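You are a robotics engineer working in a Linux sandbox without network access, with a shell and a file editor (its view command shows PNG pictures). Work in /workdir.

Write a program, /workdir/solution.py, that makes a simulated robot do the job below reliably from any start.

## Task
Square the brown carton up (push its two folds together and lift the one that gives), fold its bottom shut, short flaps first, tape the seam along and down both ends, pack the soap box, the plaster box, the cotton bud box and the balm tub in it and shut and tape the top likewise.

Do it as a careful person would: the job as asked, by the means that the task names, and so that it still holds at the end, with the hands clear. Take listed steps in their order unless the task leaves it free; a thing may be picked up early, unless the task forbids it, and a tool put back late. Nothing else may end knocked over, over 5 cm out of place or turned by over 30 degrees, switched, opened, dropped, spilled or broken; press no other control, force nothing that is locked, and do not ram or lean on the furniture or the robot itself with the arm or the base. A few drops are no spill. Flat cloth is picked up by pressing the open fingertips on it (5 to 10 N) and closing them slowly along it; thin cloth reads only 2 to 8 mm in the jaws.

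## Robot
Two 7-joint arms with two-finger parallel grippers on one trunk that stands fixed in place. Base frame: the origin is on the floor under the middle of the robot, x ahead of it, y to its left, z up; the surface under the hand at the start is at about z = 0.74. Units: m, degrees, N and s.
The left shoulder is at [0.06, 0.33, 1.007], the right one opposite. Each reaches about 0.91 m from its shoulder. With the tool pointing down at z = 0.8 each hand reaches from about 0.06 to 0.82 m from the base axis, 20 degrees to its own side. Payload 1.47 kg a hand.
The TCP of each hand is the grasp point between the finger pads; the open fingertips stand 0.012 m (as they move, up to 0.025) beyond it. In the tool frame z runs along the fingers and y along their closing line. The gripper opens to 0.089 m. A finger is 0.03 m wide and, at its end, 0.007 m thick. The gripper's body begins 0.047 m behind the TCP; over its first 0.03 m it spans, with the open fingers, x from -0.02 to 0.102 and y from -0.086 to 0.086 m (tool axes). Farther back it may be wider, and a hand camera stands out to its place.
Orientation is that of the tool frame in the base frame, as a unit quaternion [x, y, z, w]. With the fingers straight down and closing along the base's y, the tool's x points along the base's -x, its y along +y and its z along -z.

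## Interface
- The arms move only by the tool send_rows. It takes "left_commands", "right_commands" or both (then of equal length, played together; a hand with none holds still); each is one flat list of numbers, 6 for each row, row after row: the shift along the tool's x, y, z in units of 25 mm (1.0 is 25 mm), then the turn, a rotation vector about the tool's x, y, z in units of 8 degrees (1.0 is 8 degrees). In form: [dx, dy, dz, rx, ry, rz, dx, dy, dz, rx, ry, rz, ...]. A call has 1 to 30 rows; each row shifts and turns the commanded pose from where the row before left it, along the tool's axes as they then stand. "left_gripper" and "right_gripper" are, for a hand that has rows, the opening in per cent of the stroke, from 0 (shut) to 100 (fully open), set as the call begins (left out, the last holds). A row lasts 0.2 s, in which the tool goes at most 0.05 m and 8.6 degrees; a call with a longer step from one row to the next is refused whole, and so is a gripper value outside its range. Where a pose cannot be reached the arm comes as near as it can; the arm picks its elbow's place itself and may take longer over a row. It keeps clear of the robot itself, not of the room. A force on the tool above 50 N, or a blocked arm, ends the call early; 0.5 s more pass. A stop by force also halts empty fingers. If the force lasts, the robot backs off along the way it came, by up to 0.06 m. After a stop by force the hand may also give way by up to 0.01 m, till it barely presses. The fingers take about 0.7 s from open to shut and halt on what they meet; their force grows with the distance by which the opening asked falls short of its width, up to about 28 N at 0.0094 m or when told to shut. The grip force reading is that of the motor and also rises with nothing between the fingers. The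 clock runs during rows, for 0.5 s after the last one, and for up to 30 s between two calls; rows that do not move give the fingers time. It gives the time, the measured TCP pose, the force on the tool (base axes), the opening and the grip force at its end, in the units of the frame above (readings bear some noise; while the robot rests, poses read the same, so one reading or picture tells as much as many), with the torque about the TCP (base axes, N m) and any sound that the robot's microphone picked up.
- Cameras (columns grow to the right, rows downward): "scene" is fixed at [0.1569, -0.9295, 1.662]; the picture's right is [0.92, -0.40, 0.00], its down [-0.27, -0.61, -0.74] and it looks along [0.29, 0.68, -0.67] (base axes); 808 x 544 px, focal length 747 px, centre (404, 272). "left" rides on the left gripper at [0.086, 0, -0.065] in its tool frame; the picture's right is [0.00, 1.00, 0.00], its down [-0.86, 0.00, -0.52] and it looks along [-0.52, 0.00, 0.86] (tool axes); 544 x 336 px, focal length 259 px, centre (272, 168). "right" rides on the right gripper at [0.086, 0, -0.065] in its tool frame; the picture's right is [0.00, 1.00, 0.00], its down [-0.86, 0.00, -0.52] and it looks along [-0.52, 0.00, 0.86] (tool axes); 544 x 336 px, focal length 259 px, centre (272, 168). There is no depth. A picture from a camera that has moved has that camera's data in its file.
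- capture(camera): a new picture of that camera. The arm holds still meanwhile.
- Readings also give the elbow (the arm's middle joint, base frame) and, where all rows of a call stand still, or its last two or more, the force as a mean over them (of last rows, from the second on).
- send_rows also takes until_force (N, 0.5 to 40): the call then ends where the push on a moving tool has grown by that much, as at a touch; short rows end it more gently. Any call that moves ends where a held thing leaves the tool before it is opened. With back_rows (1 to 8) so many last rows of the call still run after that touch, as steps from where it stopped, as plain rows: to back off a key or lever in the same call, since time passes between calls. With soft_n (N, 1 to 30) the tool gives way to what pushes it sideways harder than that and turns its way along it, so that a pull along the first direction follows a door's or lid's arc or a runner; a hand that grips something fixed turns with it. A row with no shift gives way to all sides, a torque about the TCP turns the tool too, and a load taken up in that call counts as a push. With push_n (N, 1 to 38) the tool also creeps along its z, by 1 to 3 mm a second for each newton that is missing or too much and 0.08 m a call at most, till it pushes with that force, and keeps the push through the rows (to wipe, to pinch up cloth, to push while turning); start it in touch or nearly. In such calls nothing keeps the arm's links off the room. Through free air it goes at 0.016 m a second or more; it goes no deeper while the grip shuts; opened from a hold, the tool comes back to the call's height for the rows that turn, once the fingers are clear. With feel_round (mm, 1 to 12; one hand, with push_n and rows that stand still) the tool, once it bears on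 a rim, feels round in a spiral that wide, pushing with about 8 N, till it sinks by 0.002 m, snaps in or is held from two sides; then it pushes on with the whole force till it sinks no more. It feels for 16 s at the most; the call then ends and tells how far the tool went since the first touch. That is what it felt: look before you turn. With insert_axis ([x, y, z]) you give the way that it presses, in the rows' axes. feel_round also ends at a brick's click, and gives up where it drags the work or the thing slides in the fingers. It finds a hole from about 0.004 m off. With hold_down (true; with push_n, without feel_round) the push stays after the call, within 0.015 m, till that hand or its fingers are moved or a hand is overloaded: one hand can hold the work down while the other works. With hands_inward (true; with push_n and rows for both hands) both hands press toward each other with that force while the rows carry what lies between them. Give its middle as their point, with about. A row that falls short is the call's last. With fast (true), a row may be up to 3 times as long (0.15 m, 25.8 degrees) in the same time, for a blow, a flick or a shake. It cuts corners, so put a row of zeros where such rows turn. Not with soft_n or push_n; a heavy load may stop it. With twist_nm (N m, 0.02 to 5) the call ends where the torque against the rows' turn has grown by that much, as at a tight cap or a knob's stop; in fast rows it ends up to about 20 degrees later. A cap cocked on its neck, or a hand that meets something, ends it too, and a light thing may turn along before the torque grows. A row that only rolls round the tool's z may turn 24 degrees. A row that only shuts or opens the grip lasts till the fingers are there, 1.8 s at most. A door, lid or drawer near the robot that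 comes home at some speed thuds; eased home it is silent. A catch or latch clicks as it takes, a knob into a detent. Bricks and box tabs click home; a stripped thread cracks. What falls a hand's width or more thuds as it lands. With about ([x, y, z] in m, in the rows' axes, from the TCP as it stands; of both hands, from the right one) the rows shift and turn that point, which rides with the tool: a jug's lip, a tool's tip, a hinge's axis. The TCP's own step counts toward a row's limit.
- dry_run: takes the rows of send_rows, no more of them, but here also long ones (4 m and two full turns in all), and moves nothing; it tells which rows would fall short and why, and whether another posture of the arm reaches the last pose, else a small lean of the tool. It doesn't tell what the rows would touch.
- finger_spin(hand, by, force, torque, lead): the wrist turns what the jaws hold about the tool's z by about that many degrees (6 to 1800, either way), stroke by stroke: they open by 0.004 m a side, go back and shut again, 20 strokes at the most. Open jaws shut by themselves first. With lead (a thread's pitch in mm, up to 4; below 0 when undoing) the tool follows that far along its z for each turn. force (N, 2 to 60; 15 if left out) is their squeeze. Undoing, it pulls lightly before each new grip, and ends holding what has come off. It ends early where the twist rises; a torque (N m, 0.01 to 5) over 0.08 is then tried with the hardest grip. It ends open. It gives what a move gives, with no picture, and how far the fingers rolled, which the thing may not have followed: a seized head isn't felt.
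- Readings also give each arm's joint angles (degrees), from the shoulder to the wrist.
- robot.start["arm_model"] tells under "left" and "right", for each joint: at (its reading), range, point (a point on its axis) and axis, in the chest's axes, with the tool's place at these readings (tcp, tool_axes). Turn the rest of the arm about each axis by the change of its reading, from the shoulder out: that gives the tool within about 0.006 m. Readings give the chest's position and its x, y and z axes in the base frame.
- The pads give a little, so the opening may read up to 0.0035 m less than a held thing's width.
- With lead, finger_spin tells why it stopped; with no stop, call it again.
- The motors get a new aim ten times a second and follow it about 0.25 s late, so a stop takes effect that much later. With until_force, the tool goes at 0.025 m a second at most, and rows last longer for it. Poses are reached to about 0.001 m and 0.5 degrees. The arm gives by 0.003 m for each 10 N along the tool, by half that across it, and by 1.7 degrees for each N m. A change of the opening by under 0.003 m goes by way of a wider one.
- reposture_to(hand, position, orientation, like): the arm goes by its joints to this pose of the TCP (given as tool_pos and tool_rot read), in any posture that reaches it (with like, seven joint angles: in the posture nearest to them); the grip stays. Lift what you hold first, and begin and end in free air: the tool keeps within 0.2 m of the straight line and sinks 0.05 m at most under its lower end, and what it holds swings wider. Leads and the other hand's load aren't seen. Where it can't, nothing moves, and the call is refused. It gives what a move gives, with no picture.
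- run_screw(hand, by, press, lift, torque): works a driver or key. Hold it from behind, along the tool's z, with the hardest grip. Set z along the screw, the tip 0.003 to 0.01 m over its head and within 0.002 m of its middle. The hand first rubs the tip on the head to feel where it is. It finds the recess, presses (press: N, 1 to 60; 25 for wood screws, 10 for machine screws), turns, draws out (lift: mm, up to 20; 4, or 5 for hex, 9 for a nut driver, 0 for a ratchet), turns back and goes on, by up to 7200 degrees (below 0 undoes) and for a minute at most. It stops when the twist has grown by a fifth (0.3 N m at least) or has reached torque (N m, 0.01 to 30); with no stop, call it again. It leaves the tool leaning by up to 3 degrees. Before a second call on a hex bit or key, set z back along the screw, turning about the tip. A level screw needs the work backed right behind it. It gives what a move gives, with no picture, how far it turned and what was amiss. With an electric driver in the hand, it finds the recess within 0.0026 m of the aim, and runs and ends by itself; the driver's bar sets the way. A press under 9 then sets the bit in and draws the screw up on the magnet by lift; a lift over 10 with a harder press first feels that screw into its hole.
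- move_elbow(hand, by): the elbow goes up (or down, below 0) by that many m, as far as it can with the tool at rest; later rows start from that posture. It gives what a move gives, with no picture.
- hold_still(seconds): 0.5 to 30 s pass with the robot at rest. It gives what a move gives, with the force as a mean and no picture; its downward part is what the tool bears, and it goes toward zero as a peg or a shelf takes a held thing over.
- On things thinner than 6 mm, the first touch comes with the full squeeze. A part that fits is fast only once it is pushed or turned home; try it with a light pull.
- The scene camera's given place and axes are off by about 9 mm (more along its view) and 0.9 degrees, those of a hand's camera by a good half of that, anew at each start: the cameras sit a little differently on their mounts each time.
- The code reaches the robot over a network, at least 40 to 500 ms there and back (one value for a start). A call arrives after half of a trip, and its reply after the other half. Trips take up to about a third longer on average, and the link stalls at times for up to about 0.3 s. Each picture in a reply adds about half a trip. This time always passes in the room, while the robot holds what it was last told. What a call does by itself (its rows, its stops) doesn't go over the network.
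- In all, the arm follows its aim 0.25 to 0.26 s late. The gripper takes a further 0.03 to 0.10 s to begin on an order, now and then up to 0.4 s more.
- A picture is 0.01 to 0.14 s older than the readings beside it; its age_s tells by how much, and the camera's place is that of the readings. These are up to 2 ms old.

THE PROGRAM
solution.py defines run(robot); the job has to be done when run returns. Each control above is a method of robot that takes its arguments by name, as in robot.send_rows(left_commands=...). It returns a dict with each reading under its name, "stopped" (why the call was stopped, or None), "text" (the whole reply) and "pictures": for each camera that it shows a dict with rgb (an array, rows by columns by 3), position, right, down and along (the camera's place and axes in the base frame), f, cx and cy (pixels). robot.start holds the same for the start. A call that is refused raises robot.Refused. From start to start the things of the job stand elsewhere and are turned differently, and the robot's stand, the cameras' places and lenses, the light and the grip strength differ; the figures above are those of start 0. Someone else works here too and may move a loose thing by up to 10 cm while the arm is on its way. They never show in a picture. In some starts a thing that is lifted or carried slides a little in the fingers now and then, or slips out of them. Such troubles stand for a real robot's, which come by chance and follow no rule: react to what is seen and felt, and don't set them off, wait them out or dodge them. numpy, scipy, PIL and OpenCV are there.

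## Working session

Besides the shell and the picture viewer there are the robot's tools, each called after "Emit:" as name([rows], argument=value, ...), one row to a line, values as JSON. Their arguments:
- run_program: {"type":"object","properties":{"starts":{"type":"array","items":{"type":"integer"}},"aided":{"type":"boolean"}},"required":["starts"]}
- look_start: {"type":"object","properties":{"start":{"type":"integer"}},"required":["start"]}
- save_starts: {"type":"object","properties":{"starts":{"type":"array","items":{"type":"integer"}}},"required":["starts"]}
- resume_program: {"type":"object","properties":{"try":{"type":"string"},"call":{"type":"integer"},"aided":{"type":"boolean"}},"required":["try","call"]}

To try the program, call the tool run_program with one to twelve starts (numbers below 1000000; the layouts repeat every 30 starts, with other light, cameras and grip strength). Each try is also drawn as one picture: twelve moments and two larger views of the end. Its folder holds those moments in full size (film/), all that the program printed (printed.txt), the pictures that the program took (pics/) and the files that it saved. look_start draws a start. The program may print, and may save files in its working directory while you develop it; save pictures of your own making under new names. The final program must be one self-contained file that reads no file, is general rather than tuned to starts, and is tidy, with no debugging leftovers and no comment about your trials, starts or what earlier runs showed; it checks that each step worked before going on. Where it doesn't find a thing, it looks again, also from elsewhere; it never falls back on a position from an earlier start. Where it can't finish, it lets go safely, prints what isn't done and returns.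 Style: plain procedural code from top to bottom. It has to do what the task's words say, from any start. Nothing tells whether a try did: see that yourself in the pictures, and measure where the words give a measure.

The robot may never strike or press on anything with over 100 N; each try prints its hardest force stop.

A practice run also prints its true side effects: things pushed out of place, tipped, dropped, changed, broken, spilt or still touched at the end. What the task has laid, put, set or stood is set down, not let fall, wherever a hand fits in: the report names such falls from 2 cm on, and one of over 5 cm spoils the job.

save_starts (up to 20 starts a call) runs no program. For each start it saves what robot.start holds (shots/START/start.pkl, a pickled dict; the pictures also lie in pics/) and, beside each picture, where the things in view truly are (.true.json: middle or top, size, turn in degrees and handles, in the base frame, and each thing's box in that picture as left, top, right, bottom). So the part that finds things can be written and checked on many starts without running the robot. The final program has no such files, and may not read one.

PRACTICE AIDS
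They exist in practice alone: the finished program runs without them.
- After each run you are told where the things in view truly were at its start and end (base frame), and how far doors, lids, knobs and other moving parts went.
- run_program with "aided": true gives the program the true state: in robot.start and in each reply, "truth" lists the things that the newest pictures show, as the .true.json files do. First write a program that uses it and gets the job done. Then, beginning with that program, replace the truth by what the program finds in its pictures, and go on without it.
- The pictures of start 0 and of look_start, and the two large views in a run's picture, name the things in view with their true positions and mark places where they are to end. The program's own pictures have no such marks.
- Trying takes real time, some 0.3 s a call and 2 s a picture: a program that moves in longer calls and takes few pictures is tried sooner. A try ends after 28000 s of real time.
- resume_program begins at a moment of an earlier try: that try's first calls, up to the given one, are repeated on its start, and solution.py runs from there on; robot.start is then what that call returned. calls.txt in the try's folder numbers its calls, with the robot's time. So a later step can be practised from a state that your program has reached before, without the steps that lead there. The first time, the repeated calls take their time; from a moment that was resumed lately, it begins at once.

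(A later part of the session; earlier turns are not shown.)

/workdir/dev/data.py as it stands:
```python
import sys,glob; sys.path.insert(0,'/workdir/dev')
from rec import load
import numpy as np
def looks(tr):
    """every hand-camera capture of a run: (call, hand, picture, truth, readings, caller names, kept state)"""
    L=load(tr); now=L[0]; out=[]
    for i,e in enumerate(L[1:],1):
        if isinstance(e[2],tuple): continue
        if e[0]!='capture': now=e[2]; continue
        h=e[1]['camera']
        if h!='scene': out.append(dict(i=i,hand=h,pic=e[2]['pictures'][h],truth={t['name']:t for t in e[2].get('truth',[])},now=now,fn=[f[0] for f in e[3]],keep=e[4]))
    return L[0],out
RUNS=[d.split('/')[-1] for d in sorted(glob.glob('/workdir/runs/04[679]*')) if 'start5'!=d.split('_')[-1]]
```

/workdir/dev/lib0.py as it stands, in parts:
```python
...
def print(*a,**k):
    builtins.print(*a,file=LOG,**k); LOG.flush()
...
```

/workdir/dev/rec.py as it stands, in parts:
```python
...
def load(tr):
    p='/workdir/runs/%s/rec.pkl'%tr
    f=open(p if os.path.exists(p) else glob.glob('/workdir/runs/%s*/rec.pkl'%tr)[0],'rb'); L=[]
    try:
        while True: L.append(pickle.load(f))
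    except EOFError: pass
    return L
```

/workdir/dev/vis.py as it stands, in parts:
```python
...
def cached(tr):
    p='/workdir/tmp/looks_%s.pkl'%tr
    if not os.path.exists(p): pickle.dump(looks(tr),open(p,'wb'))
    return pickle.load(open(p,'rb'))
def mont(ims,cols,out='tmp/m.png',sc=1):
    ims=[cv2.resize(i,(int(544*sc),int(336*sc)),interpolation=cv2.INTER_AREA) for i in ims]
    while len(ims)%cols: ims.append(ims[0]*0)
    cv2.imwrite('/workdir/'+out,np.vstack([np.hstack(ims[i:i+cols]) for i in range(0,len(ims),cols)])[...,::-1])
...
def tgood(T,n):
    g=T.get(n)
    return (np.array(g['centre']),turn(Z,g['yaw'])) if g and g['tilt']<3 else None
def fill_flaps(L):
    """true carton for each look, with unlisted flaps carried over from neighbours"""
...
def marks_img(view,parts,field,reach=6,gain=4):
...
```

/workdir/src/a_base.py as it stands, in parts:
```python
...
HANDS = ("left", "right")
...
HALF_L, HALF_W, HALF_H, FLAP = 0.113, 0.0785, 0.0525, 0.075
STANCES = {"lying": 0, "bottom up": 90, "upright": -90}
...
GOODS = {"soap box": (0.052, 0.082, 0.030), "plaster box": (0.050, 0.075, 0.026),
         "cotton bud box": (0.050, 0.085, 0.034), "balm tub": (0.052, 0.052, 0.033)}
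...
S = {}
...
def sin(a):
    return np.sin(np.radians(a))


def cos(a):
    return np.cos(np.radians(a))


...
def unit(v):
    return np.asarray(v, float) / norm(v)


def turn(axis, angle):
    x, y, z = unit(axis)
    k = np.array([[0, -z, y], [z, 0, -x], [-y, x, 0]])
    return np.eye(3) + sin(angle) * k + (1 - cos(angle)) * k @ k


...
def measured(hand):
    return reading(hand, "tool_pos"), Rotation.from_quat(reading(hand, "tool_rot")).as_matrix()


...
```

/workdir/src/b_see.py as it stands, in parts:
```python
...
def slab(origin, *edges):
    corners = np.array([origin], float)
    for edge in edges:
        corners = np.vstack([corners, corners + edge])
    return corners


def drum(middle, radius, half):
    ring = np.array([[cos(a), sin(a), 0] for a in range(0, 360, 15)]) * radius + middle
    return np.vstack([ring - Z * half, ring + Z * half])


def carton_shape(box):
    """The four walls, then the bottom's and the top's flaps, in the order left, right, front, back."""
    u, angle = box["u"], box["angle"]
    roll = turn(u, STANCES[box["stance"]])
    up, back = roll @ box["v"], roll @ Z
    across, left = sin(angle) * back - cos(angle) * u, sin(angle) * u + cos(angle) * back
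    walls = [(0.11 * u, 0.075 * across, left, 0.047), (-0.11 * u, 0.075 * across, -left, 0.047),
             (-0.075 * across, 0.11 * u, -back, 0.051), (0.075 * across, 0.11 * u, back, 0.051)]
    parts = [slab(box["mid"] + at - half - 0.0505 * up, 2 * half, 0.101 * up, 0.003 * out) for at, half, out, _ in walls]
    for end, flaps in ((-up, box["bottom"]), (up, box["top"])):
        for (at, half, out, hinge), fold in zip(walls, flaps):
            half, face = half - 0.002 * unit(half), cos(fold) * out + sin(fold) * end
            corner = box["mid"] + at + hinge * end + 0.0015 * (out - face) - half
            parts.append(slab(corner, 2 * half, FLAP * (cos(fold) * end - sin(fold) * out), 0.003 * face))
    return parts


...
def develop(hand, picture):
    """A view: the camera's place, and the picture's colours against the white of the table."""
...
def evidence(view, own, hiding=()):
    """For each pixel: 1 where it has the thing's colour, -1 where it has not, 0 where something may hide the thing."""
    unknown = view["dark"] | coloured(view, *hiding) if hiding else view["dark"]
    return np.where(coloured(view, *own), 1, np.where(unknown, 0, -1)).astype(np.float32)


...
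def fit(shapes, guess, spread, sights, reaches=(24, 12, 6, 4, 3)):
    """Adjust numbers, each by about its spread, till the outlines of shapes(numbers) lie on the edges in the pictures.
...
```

View /workdir/tmp/m.png

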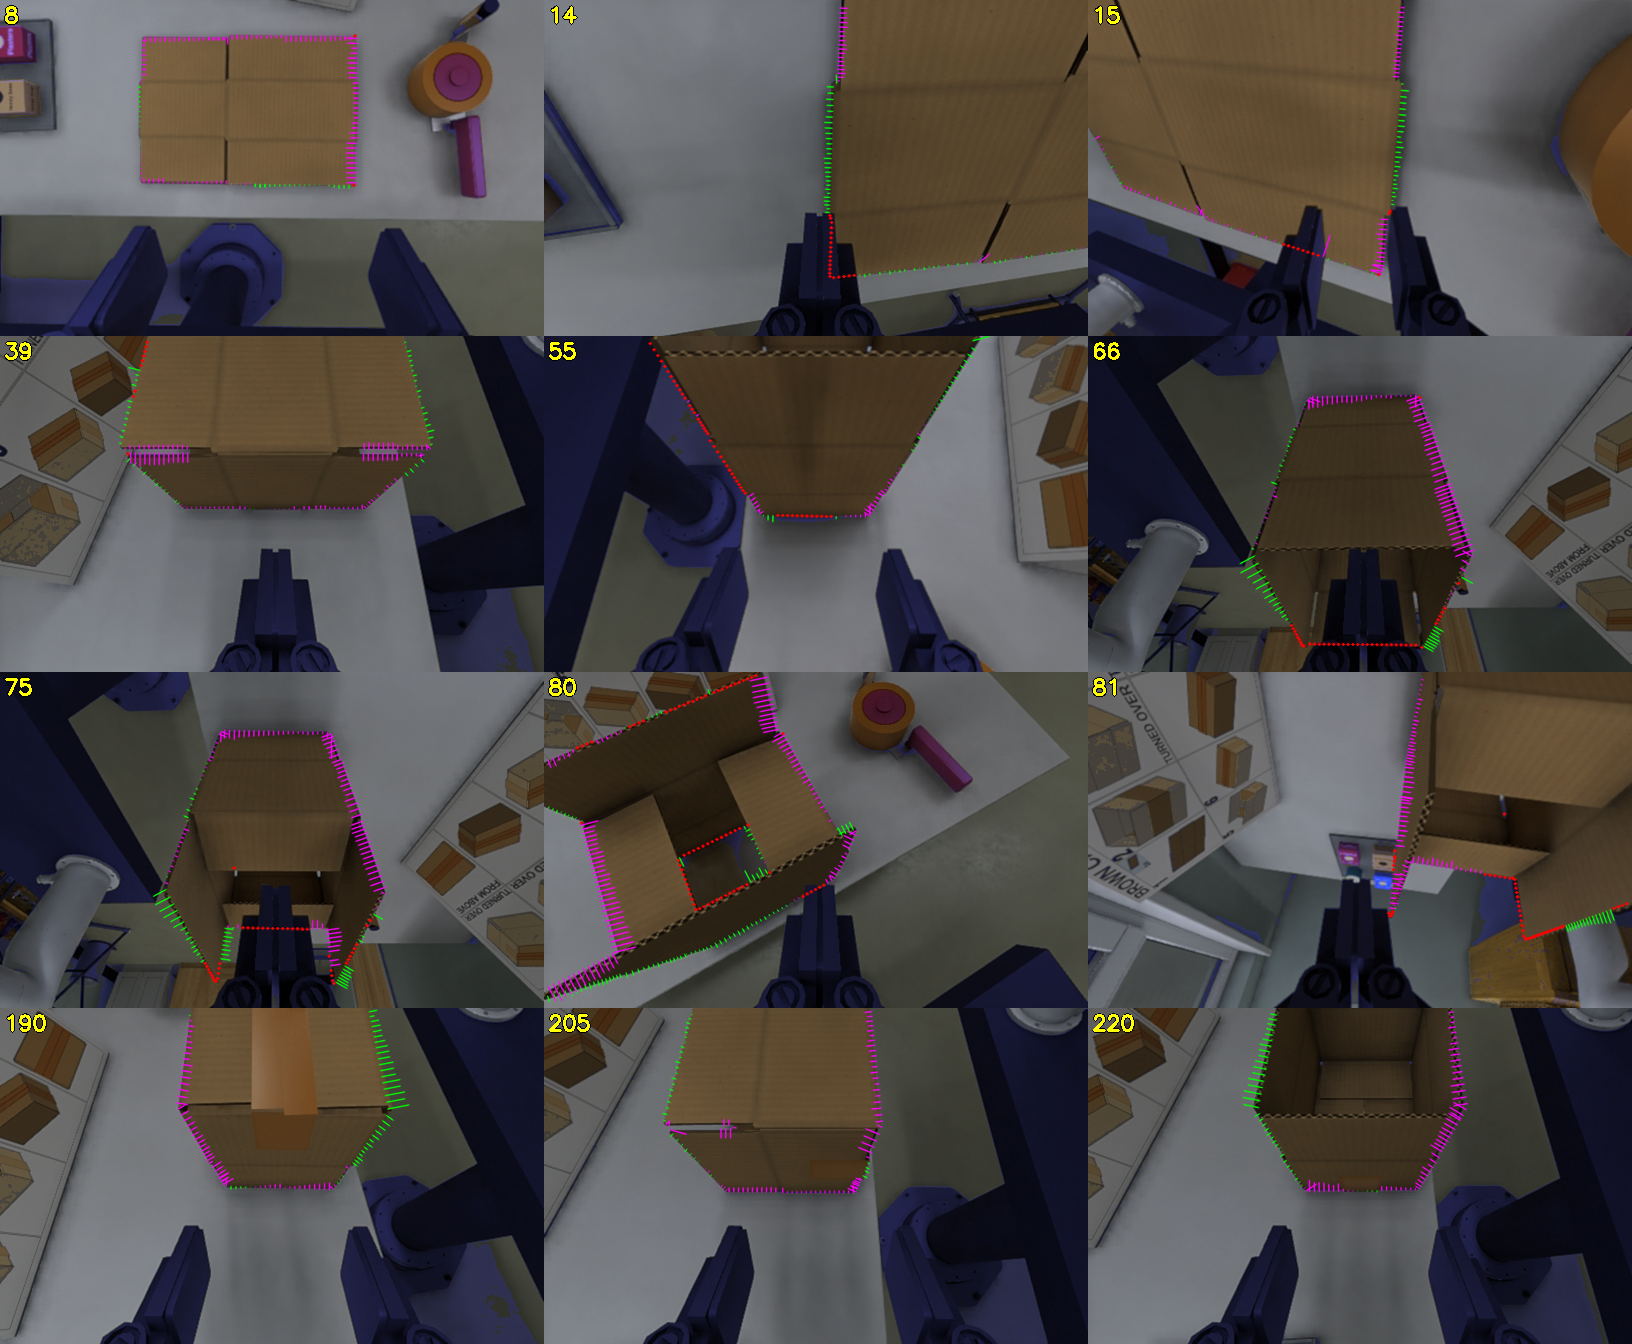

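```bash
cd /workdir && cat > tmp/v6.py <<'E'
exec(open('/workdir/dev/vis.py').read())
tr='049_start50'
st,L=cached(tr); fill_flaps(L)
for l in L:
    if l['i'] in (8,39,66,190,220):
        print(l['i'],l['box'])
        for n,t in l['T'].items():
            if 'carton' in n: print('   ',n[13:],{k:v for k,v in t.items() if k in('centre','axis','pivot','now','yaw','tilt','size')})
        h=l['hand']; S['now']=l['now']; p,R=measured(h); v=l['pic']
        print('  cam in tool',(R.T@(np.array(v['position'])-p)).round(4),(R.T@np.array(v['along'])).round(4),(R.T@np.array(v['right'])).round(4),v['age_s'])
E
python tmp/v6.py | cut -c1-200 | head -90
```

```text
8 {'mid': array([ 0.571     , -0.12999238,  0.74765757]), 'u': array([0., 1., 0.]), 'v': array([1., 0., 0.]), 'angle': 2.0, 'stance': 'lying', 'short': (0.0, nan), 'long': (0.0, 0.0), 'bottom': [0.0, 
     {'centre': [0.571, -0.055, 0.742], 'size': [0.22, 0.101, 0.004], 'yaw': -90.0, 'tilt': 0}
    inside {'size': [0.208, 0.138], 'yaw': -90.0}
    back bottom flap {'centre': [0.482, -0.205, 0.751], 'axis': [0.0, -1.0, 0.0], 'pivot': [0.52, -0.205, 0.751], 'now': 0.0}
    back wall {'centre': [0.571, -0.205, 0.751], 'axis': [-1.0, 0.0, 0.0], 'pivot': [0.571, -0.315, 0.749], 'now': 178.0}
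    front bottom flap {'centre': [0.482, -0.055, 0.742], 'axis': [0.0, 1.0, 0.0], 'pivot': [0.52, -0.055, 0.742], 'now': 0.0}
    left bottom flap {'centre': [0.486, -0.02, 0.748], 'axis': [0.0, -1.0, 0.03], 'pivot': [0.524, -0.02, 0.748], 'now': 0.0}
    left wall {'centre': [0.571, -0.02, 0.748], 'axis': [-1.0, 0.0, 0.0], 'pivot': [0.571, -0.095, 0.749], 'now': 2.0}
    back top flap {'centre': [0.66, -0.205, 0.751], 'axis': [0.0, 1.0, 0.0], 'pivot': [0.622, -0.205, 0.751], 'now': 0.0}
    front top flap {'centre': [0.66, -0.055, 0.742], 'axis': [0.0, -1.0, 0.0], 'pivot': [0.622, -0.055, 0.742], 'now': 0.0}
    left top flap {'centre': [0.656, -0.02, 0.748], 'axis': [0.0, 1.0, -0.03], 'pivot': [0.618, -0.02, 0.748], 'now': 0.0}
  cam in tool [ 0.0862 -0.0007 -0.0646] [-5.192e-01  6.000e-04  8.547e-01] [-0.0015  1.     -0.0017] 0.047
39 {'mid': array([ 0.572     , -0.10411642,  0.81887175]), 'u': array([0., 1., 0.]), 'v': array([1., 0., 0.]), 'angle': 92.9, 'stance': 'lying', 'short': (-0.0, 0.0), 'long': (nan, 0.0), 'bottom': [-0
     {'centre': [0.572, -0.108, 0.742], 'size': [0.22, 0.101, 0.004], 'yaw': -90.0, 'tilt': 0}
    inside {'size': [0.208, 0.138], 'yaw': -90.0}
    right wall {'centre': [0.572, -0.216, 0.819], 'axis': [-1.0, 0.0, 0.0], 'pivot': [0.572, -0.218, 0.743], 'now': 92.9}
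    left wall {'centre': [0.572, 0.007, 0.819], 'axis': [-1.0, 0.0, 0.0], 'pivot': [0.572, 0.009, 0.893], 'now': 92.9}
    right bottom flap {'centre': [0.487, -0.217, 0.818], 'axis': [0.0, -0.05, -1.0], 'pivot': [0.526, -0.217, 0.818], 'now': 0.0}
    right top flap {'centre': [0.657, -0.216, 0.818], 'axis': [0.0, 0.05, 1.0], 'pivot': [0.619, -0.216, 0.818], 'now': 0.0}
    left bottom flap {'centre': [0.487, 0.007, 0.819], 'axis': [0.0, 0.05, 1.0], 'pivot': [0.525, 0.007, 0.819], 'now': -0.0}
    left top flap {'centre': [0.657, 0.008, 0.819], 'axis': [0.0, -0.05, -1.0], 'pivot': [0.618, 0.007, 0.819], 'now': -0.0}
    back wall {'centre': [0.572, -0.101, 0.895], 'axis': [-1.0, 0.0, 0.0], 'pivot': [0.572, -0.211, 0.893], 'now': 87.2}
    back bottom flap {'centre': [0.483, -0.101, 0.895], 'axis': [0.0, -1.0, 0.0], 'pivot': [0.521, -0.101, 0.895], 'now': 0.0}
    back top flap {'centre': [0.661, -0.1, 0.895], 'axis': [0.0, 1.0, 0.0], 'pivot': [0.623, -0.101, 0.895], 'now': 0.0}
  cam in tool [ 0.087  -0.0015 -0.065 ] [-0.518   0.0023  0.8553] [ 0.0015  1.     -0.0017] 0.024
66 {'mid': array([ 0.48533205, -0.13425353,  0.866     ]), 'u': array([0.02939669, 0.99956782, 0.        ]), 'v': array([ 0.99956782, -0.02939669,  0.        ]), 'angle': 90.6, 'stance': 'bottom up', 
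     {'centre': [0.408, -0.135, 0.866], 'size': [0.22, 0.101, 0.004], 'yaw': -90.0, 'tilt': 90}
    inside {'size': [0.208, 0.138], 'yaw': -90.0}
    right bottom flap {'centre': [0.484, -0.247, 0.951], 'axis': [-1.0, -0.01, 0.0], 'pivot': [0.484, -0.247, 0.913], 'now': 0.0}
    left bottom flap {'centre': [0.485, -0.023, 0.951], 'axis': [1.0, 0.01, 0.0], 'pivot': [0.485, -0.023, 0.913], 'now': -0.0}
    right wall {'centre': [0.484, -0.247, 0.866], 'axis': [0.0, 0.0, 1.0], 'pivot': [0.409, -0.245, 0.866], 'now': 90.6}
    left wall {'centre': [0.485, -0.023, 0.866], 'axis': [0.0, 0.0, 1.0], 'pivot': [0.56, -0.024, 0.866], 'now': 90.6}
    front bottom flap {'centre': [0.408, -0.135, 0.955], 'axis': [0.0, 1.0, 0.0], 'pivot': [0.408, -0.135, 0.917], 'now': 0.1}
    back bottom flap {'centre': [0.562, -0.134, 0.955], 'axis': [0.0, -1.0, 0.0], 'pivot': [0.562, -0.134, 0.917], 'now': 0.0}
    back wall {'centre': [0.562, -0.134, 0.866], 'axis': [0.0, 0.0, 1.0], 'pivot': [0.559, -0.244, 0.866], 'now': 89.4}
    right top flap {'centre': [0.484, -0.247, 0.782], 'axis': [1.0, 0.01, 0.0], 'pivot': [0.484, -0.247, 0.82], 'now': 0.0}
    left top flap {'centre': [0.485, -0.023, 0.782], 'axis': [-1.0, -0.01, 0.0], 'pivot': [0.485, -0.023, 0.82], 'now': -0.0}
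    front top flap {'centre': [0.408, -0.135, 0.778], 'axis': [0.0, -1.0, 0.0], 'pivot': [0.408, -0.135, 0.816], 'now': 0.1}
  cam in tool [ 0.0859  0.0012 -0.0651] [-0.5172 -0.0009  0.8559] [-9.0000e-04  1.0001e+00  5.0000e-04] 0.046
190 {'mid': array([ 0.48370199, -0.13345597,  0.866     ]), 'u': array([0.15401941, 0.98806782, 0.        ]), 'v': array([ 0.98806782, -0.15401941,  0.        ]), 'angle': 87.7, 'stance': 'bottom up',
     {'centre': [0.407, -0.121, 0.866], 'size': [0.22, 0.101, 0.004], 'yaw': -98.0, 'tilt': 90}
    inside {'size': [0.208, 0.138], 'yaw': -98.0}
    left wall {'centre': [0.498, -0.023, 0.866], 'axis': [0.0, 0.0, 1.0], 'pivot': [0.571, -0.037, 0.866], 'now': 87.7}
    left bottom flap {'centre': [0.491, -0.061, 0.913], 'axis': [0.99, -0.17, 0.0], 'pivot': [0.498, -0.023, 0.913], 'now': 90.0}
    left top flap {'centre': [0.498, -0.023, 0.782], 'axis': [-0.99, 0.17, 0.0], 'pivot': [0.498, -0.023, 0.82], 'now': -0.0}
    back bottom flap {'centre': [0.521, -0.142, 0.917], 'axis': [-0.13, -0.99, 0.0], 'pivot': [0.559, -0.147, 0.917], 'now': 90.3}
    front bottom flap {'centre': [0.445, -0.126, 0.917], 'axis': [0.13, 0.99, 0.0], 'pivot': [0.407, -0.121, 0.917], 'now': 90.3}
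    back wall {'centre': [0.559, -0.147, 0.866], 'axis': [0.0, 0.0, 1.0], 'pivot': [0.542, -0.256, 0.866], 'now': 92.3}
    back top flap {'centre': [0.557, -0.147, 0.778], 'axis': [0.13, 0.99, 0.0], 'pivot': [0.559, -0.147, 0.816], 'now': 1.8}
    front top flap {'centre': [0.407, -0.121, 0.778], 'axis': [-0.13, -0.99, 0.0], 'pivot': [0.407, -0.121, 0.816], 'now': 0.5}
    right wall {'centre': [0.468, -0.245, 0.866], 'axis': [0.0, 0.0, 1.0], 'pivot': [0.394, -0.23, 0.866], 'now': 87.7}
    right bottom flap {'centre': [0.474, -0.207, 0.913], 'axis': [-0.99, 0.17, 0.0], 'pivot': [0.468, -0.245, 0.913], 'now': 90.0}
    right top flap {'centre': [0.468, -0.245, 0.782], 'axis': [0.99, -0.17, 0.0], 'pivot': [0.468, -0.245, 0.82], 'now': 0.0}
  cam in tool [ 0.087  -0.0008 -0.0648] [-0.5173  0.0013  0.8558] [ 6.e-04  1.e+00 -1.e-03] 0.032
220 {'mid': array([ 0.48282718, -0.08410666,  0.792     ]), 'u': array([0.01504752, 0.99988678, 0.        ]), 'v': array([ 0.99988678, -0.01504752,  0.        ]), 'angle': 87.7, 'stance': 'upright', '
     {'centre': [0.56, -0.085, 0.792], 'size': [0.22, 0.101, 0.004], 'yaw': -92.0, 'tilt': 90}
    inside {'size': [0.208, 0.138], 'yaw': -92.0}
    right top flap {'centre': [0.479, -0.196, 0.877], 'axis': [-1.0, 0.0, 0.0], 'pivot': [0.479, -0.196, 0.839], 'now': 0.0}
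    left top flap {'centre': [0.487, 0.027, 0.877], 'axis': [1.0, 0.0, 0.0], 'pivot': [0.487, 0.027, 0.839], 'now': -0.0}
    right wall {'centre': [0.479, -0.196, 0.792], 'axis': [0.0, 0.0, -1.0], 'pivot': [0.554, -0.194, 0.792], 'now': 87.7}
    left wall {'centre': [0.487, 0.027, 0.792], 'axis': [0.0, 0.0, -1.0], 'pivot': [0.412, 0.025, 0.792], 'now': 87.7}
    front top flap {'centre': [0.56, -0.085, 0.881], 'axis': [-0.04, -1.0, 0.0], 'pivot': [0.56, -0.085, 0.843], 'now': 0.9}
    back top flap {'centre': [0.407, -0.085, 0.881], 'axis': [0.04, 1.0, 0.0], 'pivot': [0.406, -0.085, 0.843], 'now': 1.4}
    right bottom flap {'centre': [0.479, -0.158, 0.746], 'axis': [1.0, 0.0, 0.0], 'pivot': [0.479, -0.196, 0.746], 'now': 89.9}
    left bottom flap {'centre': [0.487, -0.011, 0.746], 'axis': [-1.0, 0.0, 0.0], 'pivot': [0.487, 0.027, 0.746], 'now': 89.9}
    back wall {'centre': [0.406, -0.085, 0.792], 'axis': [0.0, 0.0, -1.0], 'pivot': [0.404, -0.195, 0.792], 'now': 92.3}
  cam in tool [ 0.0867 -0.0015 -0.0649] [-0.5166  0.0044  0.8561] [ 0.0018  1.     -0.0041] 0.038
```

```bash
cd /workdir && cat >> dev/vis.py <<'E'
NAMES=['%s wall'%n for n in ('left','right','front','back')]+['%s %s flap'%(n,e) for e in ('bottom','top') for n in ('left','right','front','back')]
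def better(b,T):
    idx=[];P=[]
    for k,n in enumerate(NAMES):
        t=T.get('brown carton'+('' if n=='front wall' else ' '+n))
        if t: idx.append(k); P.append(t['centre'])
    def mk(p): u=turn(Z,p[3])@Y; return dict(b,mid=p[:3],u=u,v=np.cross(u,Z))
    r=least_squares(lambda p:(np.array([x.mean(0) for x in carton_shape(mk(p))])[idx]-P).ravel(),[*b['mid'],-np.degrees(np.arctan2(b['u'][0],b['u'][1]))])
    o=mk(r.x); o['rms']=r.fun.std(); return o
_ff=fill_flaps
def fill_flaps(L):
    _ff(L)
    for l in L:
        if l['box']: l['box']=better(l['box'],l['T'])
E
cat > tmp/v7.py <<'E'
exec(open('/workdir/dev/vis.py').read())
G=np.zeros(8)
def carton_shape2(box):
    u, angle = box["u"], box["angle"]
    roll = turn(u, STANCES[box["stance"]])
    up, back = roll @ box["v"], roll @ Z
    across, left = sin(angle) * back - cos(angle) * u, sin(angle) * u + cos(angle) * back
    walls = [(0.11 * u, 0.075 * across, left, 0.047,G[0]), (-0.11 * u, 0.075 * across, -left, 0.047,G[0]),
             (-0.075 * across, 0.11 * u, -back, 0.051,G[1]), (0.075 * across, 0.11 * u, back, 0.051,G[1])]
    t=.003+G[2]
    parts = [slab(box["mid"] + at - half-G[3]*unit(half) - 0.0505 * up, 2 * (half+G[3]*unit(half)), 0.101 * up, t * out) for at, half, out, _,g in walls]
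    for end, flaps in ((-up, box["bottom"]), (up, box["top"])):
        for k,((at, half, out, hinge,g), fold) in enumerate(zip(walls, flaps)):
            half, face = half - (0.002-g) * unit(half), cos(fold) * out + sin(fold) * end
            corner = box["mid"] + at + hinge * end + 0.0015 * out - .0015*face - half
            parts.append(slab(corner, 2 * half, (FLAP+G[4+k//2]) * (cos(fold) * end - sin(fold) * out), t * face))
    return parts
out={}; GG=[]
for tr in RUNS:
    st,L=cached(tr); fill_flaps(L); S['white']={}
    for l in L: l['v']=develop(l['hand'],l['pic'])
    U=[l for l in L if l['box'] and any(f in l['fn'] for f in ('see_carton',)) and 'pack' not in l['fn']]
    def shapes(p):
        S['mount']={'left':p[:6],'right':p[6:12]}; G[:6]=p[12:]; return [carton_shape2(l['box']) for l in U]
    sights=[(l['v'],evidence(l['v'],['card'],list(GOODS)),k) for k,l in enumerate(U)]
    p,n=fit(shapes,np.zeros(18),([.005]*3+[.6]*3)*2+[.003]*6,sights,(16,8,6,4,3,3))
    out[tr,'left']=p[:6]; out[tr,'right']=p[6:12]
    print(tr,len(U),(p[[0,1,2,6,7,8]]*1e3).round(1),(p[12:]*1e3).round(1),n,len(S['miss']),'rms %.2f mean %.2f'%(S['miss'].std(),S['miss'].mean()),'%.1f'%(1e3*max(l['box']['rms'] for l in U)))
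    GG.append(p[12:])
print(np.median(GG,0)*1e3)
pickle.dump(out,open('tmp/mounts.pkl','wb'))
E
python tmp/v7.py
```

```text
046_start0 34 [-4.2  0.7 -4.6  1.3  0.7  4.9] [-2.3 -1.3 -0.5  0.2  0.  -0.7] 3198 4032 rms 1.24 mean 0.04 0.4
047_start1 14 [-1.6 -0.5 12.9 -0.2 -1.9 -4.6] [-2.2 -1.6  0.2 -0.   0.6  0.9] 1560 1656 rms 0.87 mean -0.06 0.4
047_start10 14 [ 2.2  5.9  9.9 -5.2 -1.9 -4. ] [-1.5 -1.7 -0.1  0.3 -0.  -0.2] 1558 1699 rms 0.81 mean 0.06 0.4
047_start2 25 [ 1.6  5.9 -8.2  0.2  3.8  0.5] [-2.1 -1.6 -0.4  0.1 -0.1 -0.1] 2565 2848 rms 0.91 mean -0.01 0.4
047_start20 17 [-1.  -0.4  7.3  2.1  5.8  3.5] [-1.5 -2.4 -0.5 -0.1 -0.6 -0.8] 1851 2243 rms 1.16 mean 0.11 0.4
047_start22 17 [ 2.6 -2.7 -0.1  0.2 -3.5 -0.8] [-3.  -1.6 -1.2 -0.2 -0.1 -0.4] 1954 2238 rms 1.01 mean 0.13 0.4
047_start23 17 [ 7.   0.5 -0.2  1.7 -2.5  7.5] [-1.6 -2.  -0.4 -0.5  0.1  0.5] 2140 2343 rms 0.91 mean 0.18 0.4
047_start27 17 [ 3.4 -0.1  6.8 -2.5 -2.3 -2.3] [-1.8 -2.4 -0.5 -0.3  0.2  0.6] 1937 2225 rms 0.98 mean 0.17 0.4
047_start9 25 [  3.3  -8.  -11.1   3.7  -0.    5.3] [-2.4 -1.9 -0.2 -0.  -0.1 -0.1] 2588 3011 rms 1.05 mean 0.00 0.4
049_start31 36 [ 0.7  1.5  7.7  1.7  3.6 -5.8] [-2.2 -2.3 -0.1 -0.1  1.   1.4] 3593 4280 rms 1.10 mean 0.09 0.4
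049_start32 34 [ 1.8 -3.6 -3.  -4.1  4.8 -1.5] [-2.  -2.  -0.4 -0.1  0.6  1.1] 3679 4067 rms 0.89 mean 0.04 0.4
049_start33 36 [ 4.7 -0.6 -6.   0.3  3.7 -3.5] [-2.2 -2.1 -0.4 -0.4  0.6  1. ] 3671 4203 rms 0.95 mean 0.09 0.4
049_start34 17 [-0.8 -1.3  4.5  1.6 -5.   2.6] [-1.4 -2.2 -0.2  0.   0.3 -0.7] 1821 2205 rms 1.18 mean 0.11 0.4
049_start39 17 [ 0.5  2.8 -2.8  0.8  3.6  5.4] [-1.5 -2.2 -0.2 -0.2 -0.5 -0.5] 1818 2223 rms 1.15 mean 0.21 0.4
049_start40 36 [ 0.7  1.5 -1.6 -4.8  0.8  0.6] [-2.4 -2.7 -0.8 -1.  -0.3  0.5] 3915 4641 rms 1.09 mean 0.17 0.4
049_start50 36 [ 0.6 -2.7  5.4  0.2 -0.1  0.6] [-2.6 -1.9 -0.7 -0.5  0.   0.5] 3985 4492 rms 0.94 mean 0.14 0.4
049_start52 17 [-4.7  1.2 -1.   0.8 -1.2  3.2] [-1.6 -1.6 -0.3  0.1  0.  -0.4] 1807 2244 rms 1.12 mean 0.18 0.4
049_start53 17 [ 7.6 -2.  11.6 -4.4 -1.9  2.7] [-1.8 -1.6  0.3  0.2  0.8  0.9] 2005 2191 rms 0.85 mean 0.11 0.4
049_start54 36 [-0.8 -5.7  4.5 -0.1 -6.7  0. ] [-1.9 -2.4 -0.6 -0.7 -0.2  0.2] 3745 4486 rms 1.13 mean 0.01 0.4
049_start56 36 [0.9 5.2 2.3 1.3 4.3 0.6] [-1.9 -2.2 -0.3 -0.3  0.4  0.8] 3607 4216 rms 1.05 mean 0.15 0.4
049_start57 36 [ 0.6 -9.   6.2  0.4  3.1 -3.6] [-1.5 -2.1  0.2 -0.2  0.5  1. ] 3750 4290 rms 1.05 mean 0.07 0.4
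[-1.90027285 -2.03101278 -0.36362204 -0.1276323   0.03245143  0.45133485]
```

```bash
cd /workdir && sed -i 's/half - 0.002 \* unit(half)/half - 0.004 * unit(half)/' src/b_see.py && cat > tmp/v8.py <<'E'
exec(open('/workdir/dev/vis.py').read())
M=pickle.load(open('tmp/mounts.pkl','rb'))
G0=np.array([-.1535,-.035,-.0295,-.009,-.015,.015,.0345,.008,.0545,.026,.038,.027,.003])
def parts(g):
    r=g[12]; lo=g[[0,2,4]]; hi=g[[1,3,5]]
    h=np.vstack([slab(lo+r*(1-e),*np.diag(hi-lo-2*r*(1-e))) for e in np.eye(3)])
    return [h,drum([g[6],g[7],0],g[10],g[11])[24:],drum([g[6],g[7],0],g[8],g[9])]
GG=[]; ims=[]
for tr in RUNS:
    st,L=cached(tr); S['white']={}; S['mount']={h:M[tr,h] for h in HANDS}
    for l in L: l['v']=develop(l['hand'],l['pic'])
    T={t['name']:t for t in st.get('truth',[])}
    g=tgood(T,'red tape gun') or next((tgood(l['truth'],'red tape gun') for l in L if tgood(l['truth'],'red tape gun')),None)
    U=[l for l in L if l['i']<104 and ('see_gun' in l['fn'] or ('fold_long_flaps' in l['fn'] and l['hand']=='left'))]
    if not g or len(U)<3: continue
    def shapes(p):
        P=[g[0]+x@g[1].T for x in parts(p)]; return [P[:2],P]
    sights=[(l['v'],evidence(l['v'],['red']),0) for l in U]+[(l['v'],evidence(l['v'],['red','card']),1) for l in U]
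    p,n=fit(shapes,G0,[.004]*13,sights,(12,8,6,4,3,3)); GG.append(p)
    print(tr,len(U),(p*1e3).round(1),n,len(S['miss']),'%.2f'%S['miss'].std())
    if tr in('049_start50','049_start33'): ims+=[marks_img(v,shapes(p)[k],f) for v,f,k in sights[1:4]+sights[len(U)+1:len(U)+4]]
print((np.median(GG,0)*1e3).round(1)); mont(ims,3)
E
python tmp/v8.py
```

```text
046_start0 3 [-152.9  -23.9  -28.7   -7.6  -15.    15.5   36.7    8.8   54.3   24.9
   37.4   23.6    2.7] 498 508 0.56
047_start2 3 [-153.4  -23.3  -27.6   -6.4  -18.4   14.6   36.5    9.6   54.5   25.5
   37.4   25.6    3.2] 513 540 0.72
047_start27 3 [-151.3  -23.2  -27.5   -6.7  -13.8   16.1   38.1    9.4   54.    26.5
   37.1   24.8    2.7] 547 563 0.62
047_start9 3 [-152.   -26.9  -28.9   -7.4  -15.8   12.8   37.6    8.6   54.6   24.2
   37.4   23.     2.1] 448 501 0.88
049_start31 5 [-152.1  -23.3  -27.5   -6.7  -14.    17.1   36.8    9.7   53.6   28.4
   37.2   27.6    2.4] 850 893 0.71
049_start32 5 [-152.5  -22.9  -27.    -6.6  -14.8   15.9   36.7    9.9   53.9   25.2
   37.7   25.7    2.8] 797 876 0.89
049_start33 5 [-152.   -23.1  -27.4   -6.5  -15.    16.8   36.9   10.6   54.2   25.9
   37.5   25.4    3. ] 924 949 0.65
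049_start34 5 [-152.1  -23.6  -28.2   -7.5  -15.9   16.7   36.7   10.    54.4   23.9
   37.4   23.8    3.6] 861 891 0.67
049_start39 4 [-152.7  -24.3  -28.1   -7.8  -17.9   14.5   35.8    9.5   54.2   24.4
   37.2   24.2    3. ] 593 604 0.55
049_start40 4 [-151.5  -23.4  -27.    -6.1  -14.6   15.6   37.     9.    53.6   25.5
   37.4   24.5    2.6] 687 705 0.64
049_start50 5 [-153.   -24.3  -26.5   -5.8  -14.5   14.6   36.1    9.7   54.2   24.8
   37.4   24.8    2.2] 873 937 0.87
049_start52 4 [-153.3  -33.   -29.1   -8.   -17.7   13.6   35.8    8.8   53.8   26.
   37.8   24.1    3.6] 439 443 0.52
049_start53 4 [-152.4  -24.5  -26.    -4.9  -12.4   17.7   36.9    9.2   53.8   26.6
   37.4   25.4    2.5] 717 744 0.69
049_start54 4 [-153.   -24.5  -27.    -5.8  -16.6   13.8   36.4    9.5   54.1   23.6
   37.4   23.7    2.5] 696 737 0.72
049_start56 4 [-152.3  -22.9  -27.6   -6.4  -15.6   16.5   37.1    9.6   54.2   25.2
   37.6   25.4    3. ] 732 750 0.61
049_start57 4 [-151.8  -22.8  -27.8   -6.8  -12.9   16.5   37.4    9.    53.    26.8
   37.6   25.3    2.5] 656 676 0.65
[-152.3  -23.5  -27.6   -6.6  -15.    15.7   36.8    9.5   54.2   25.3
   37.4   24.8    2.7]
```

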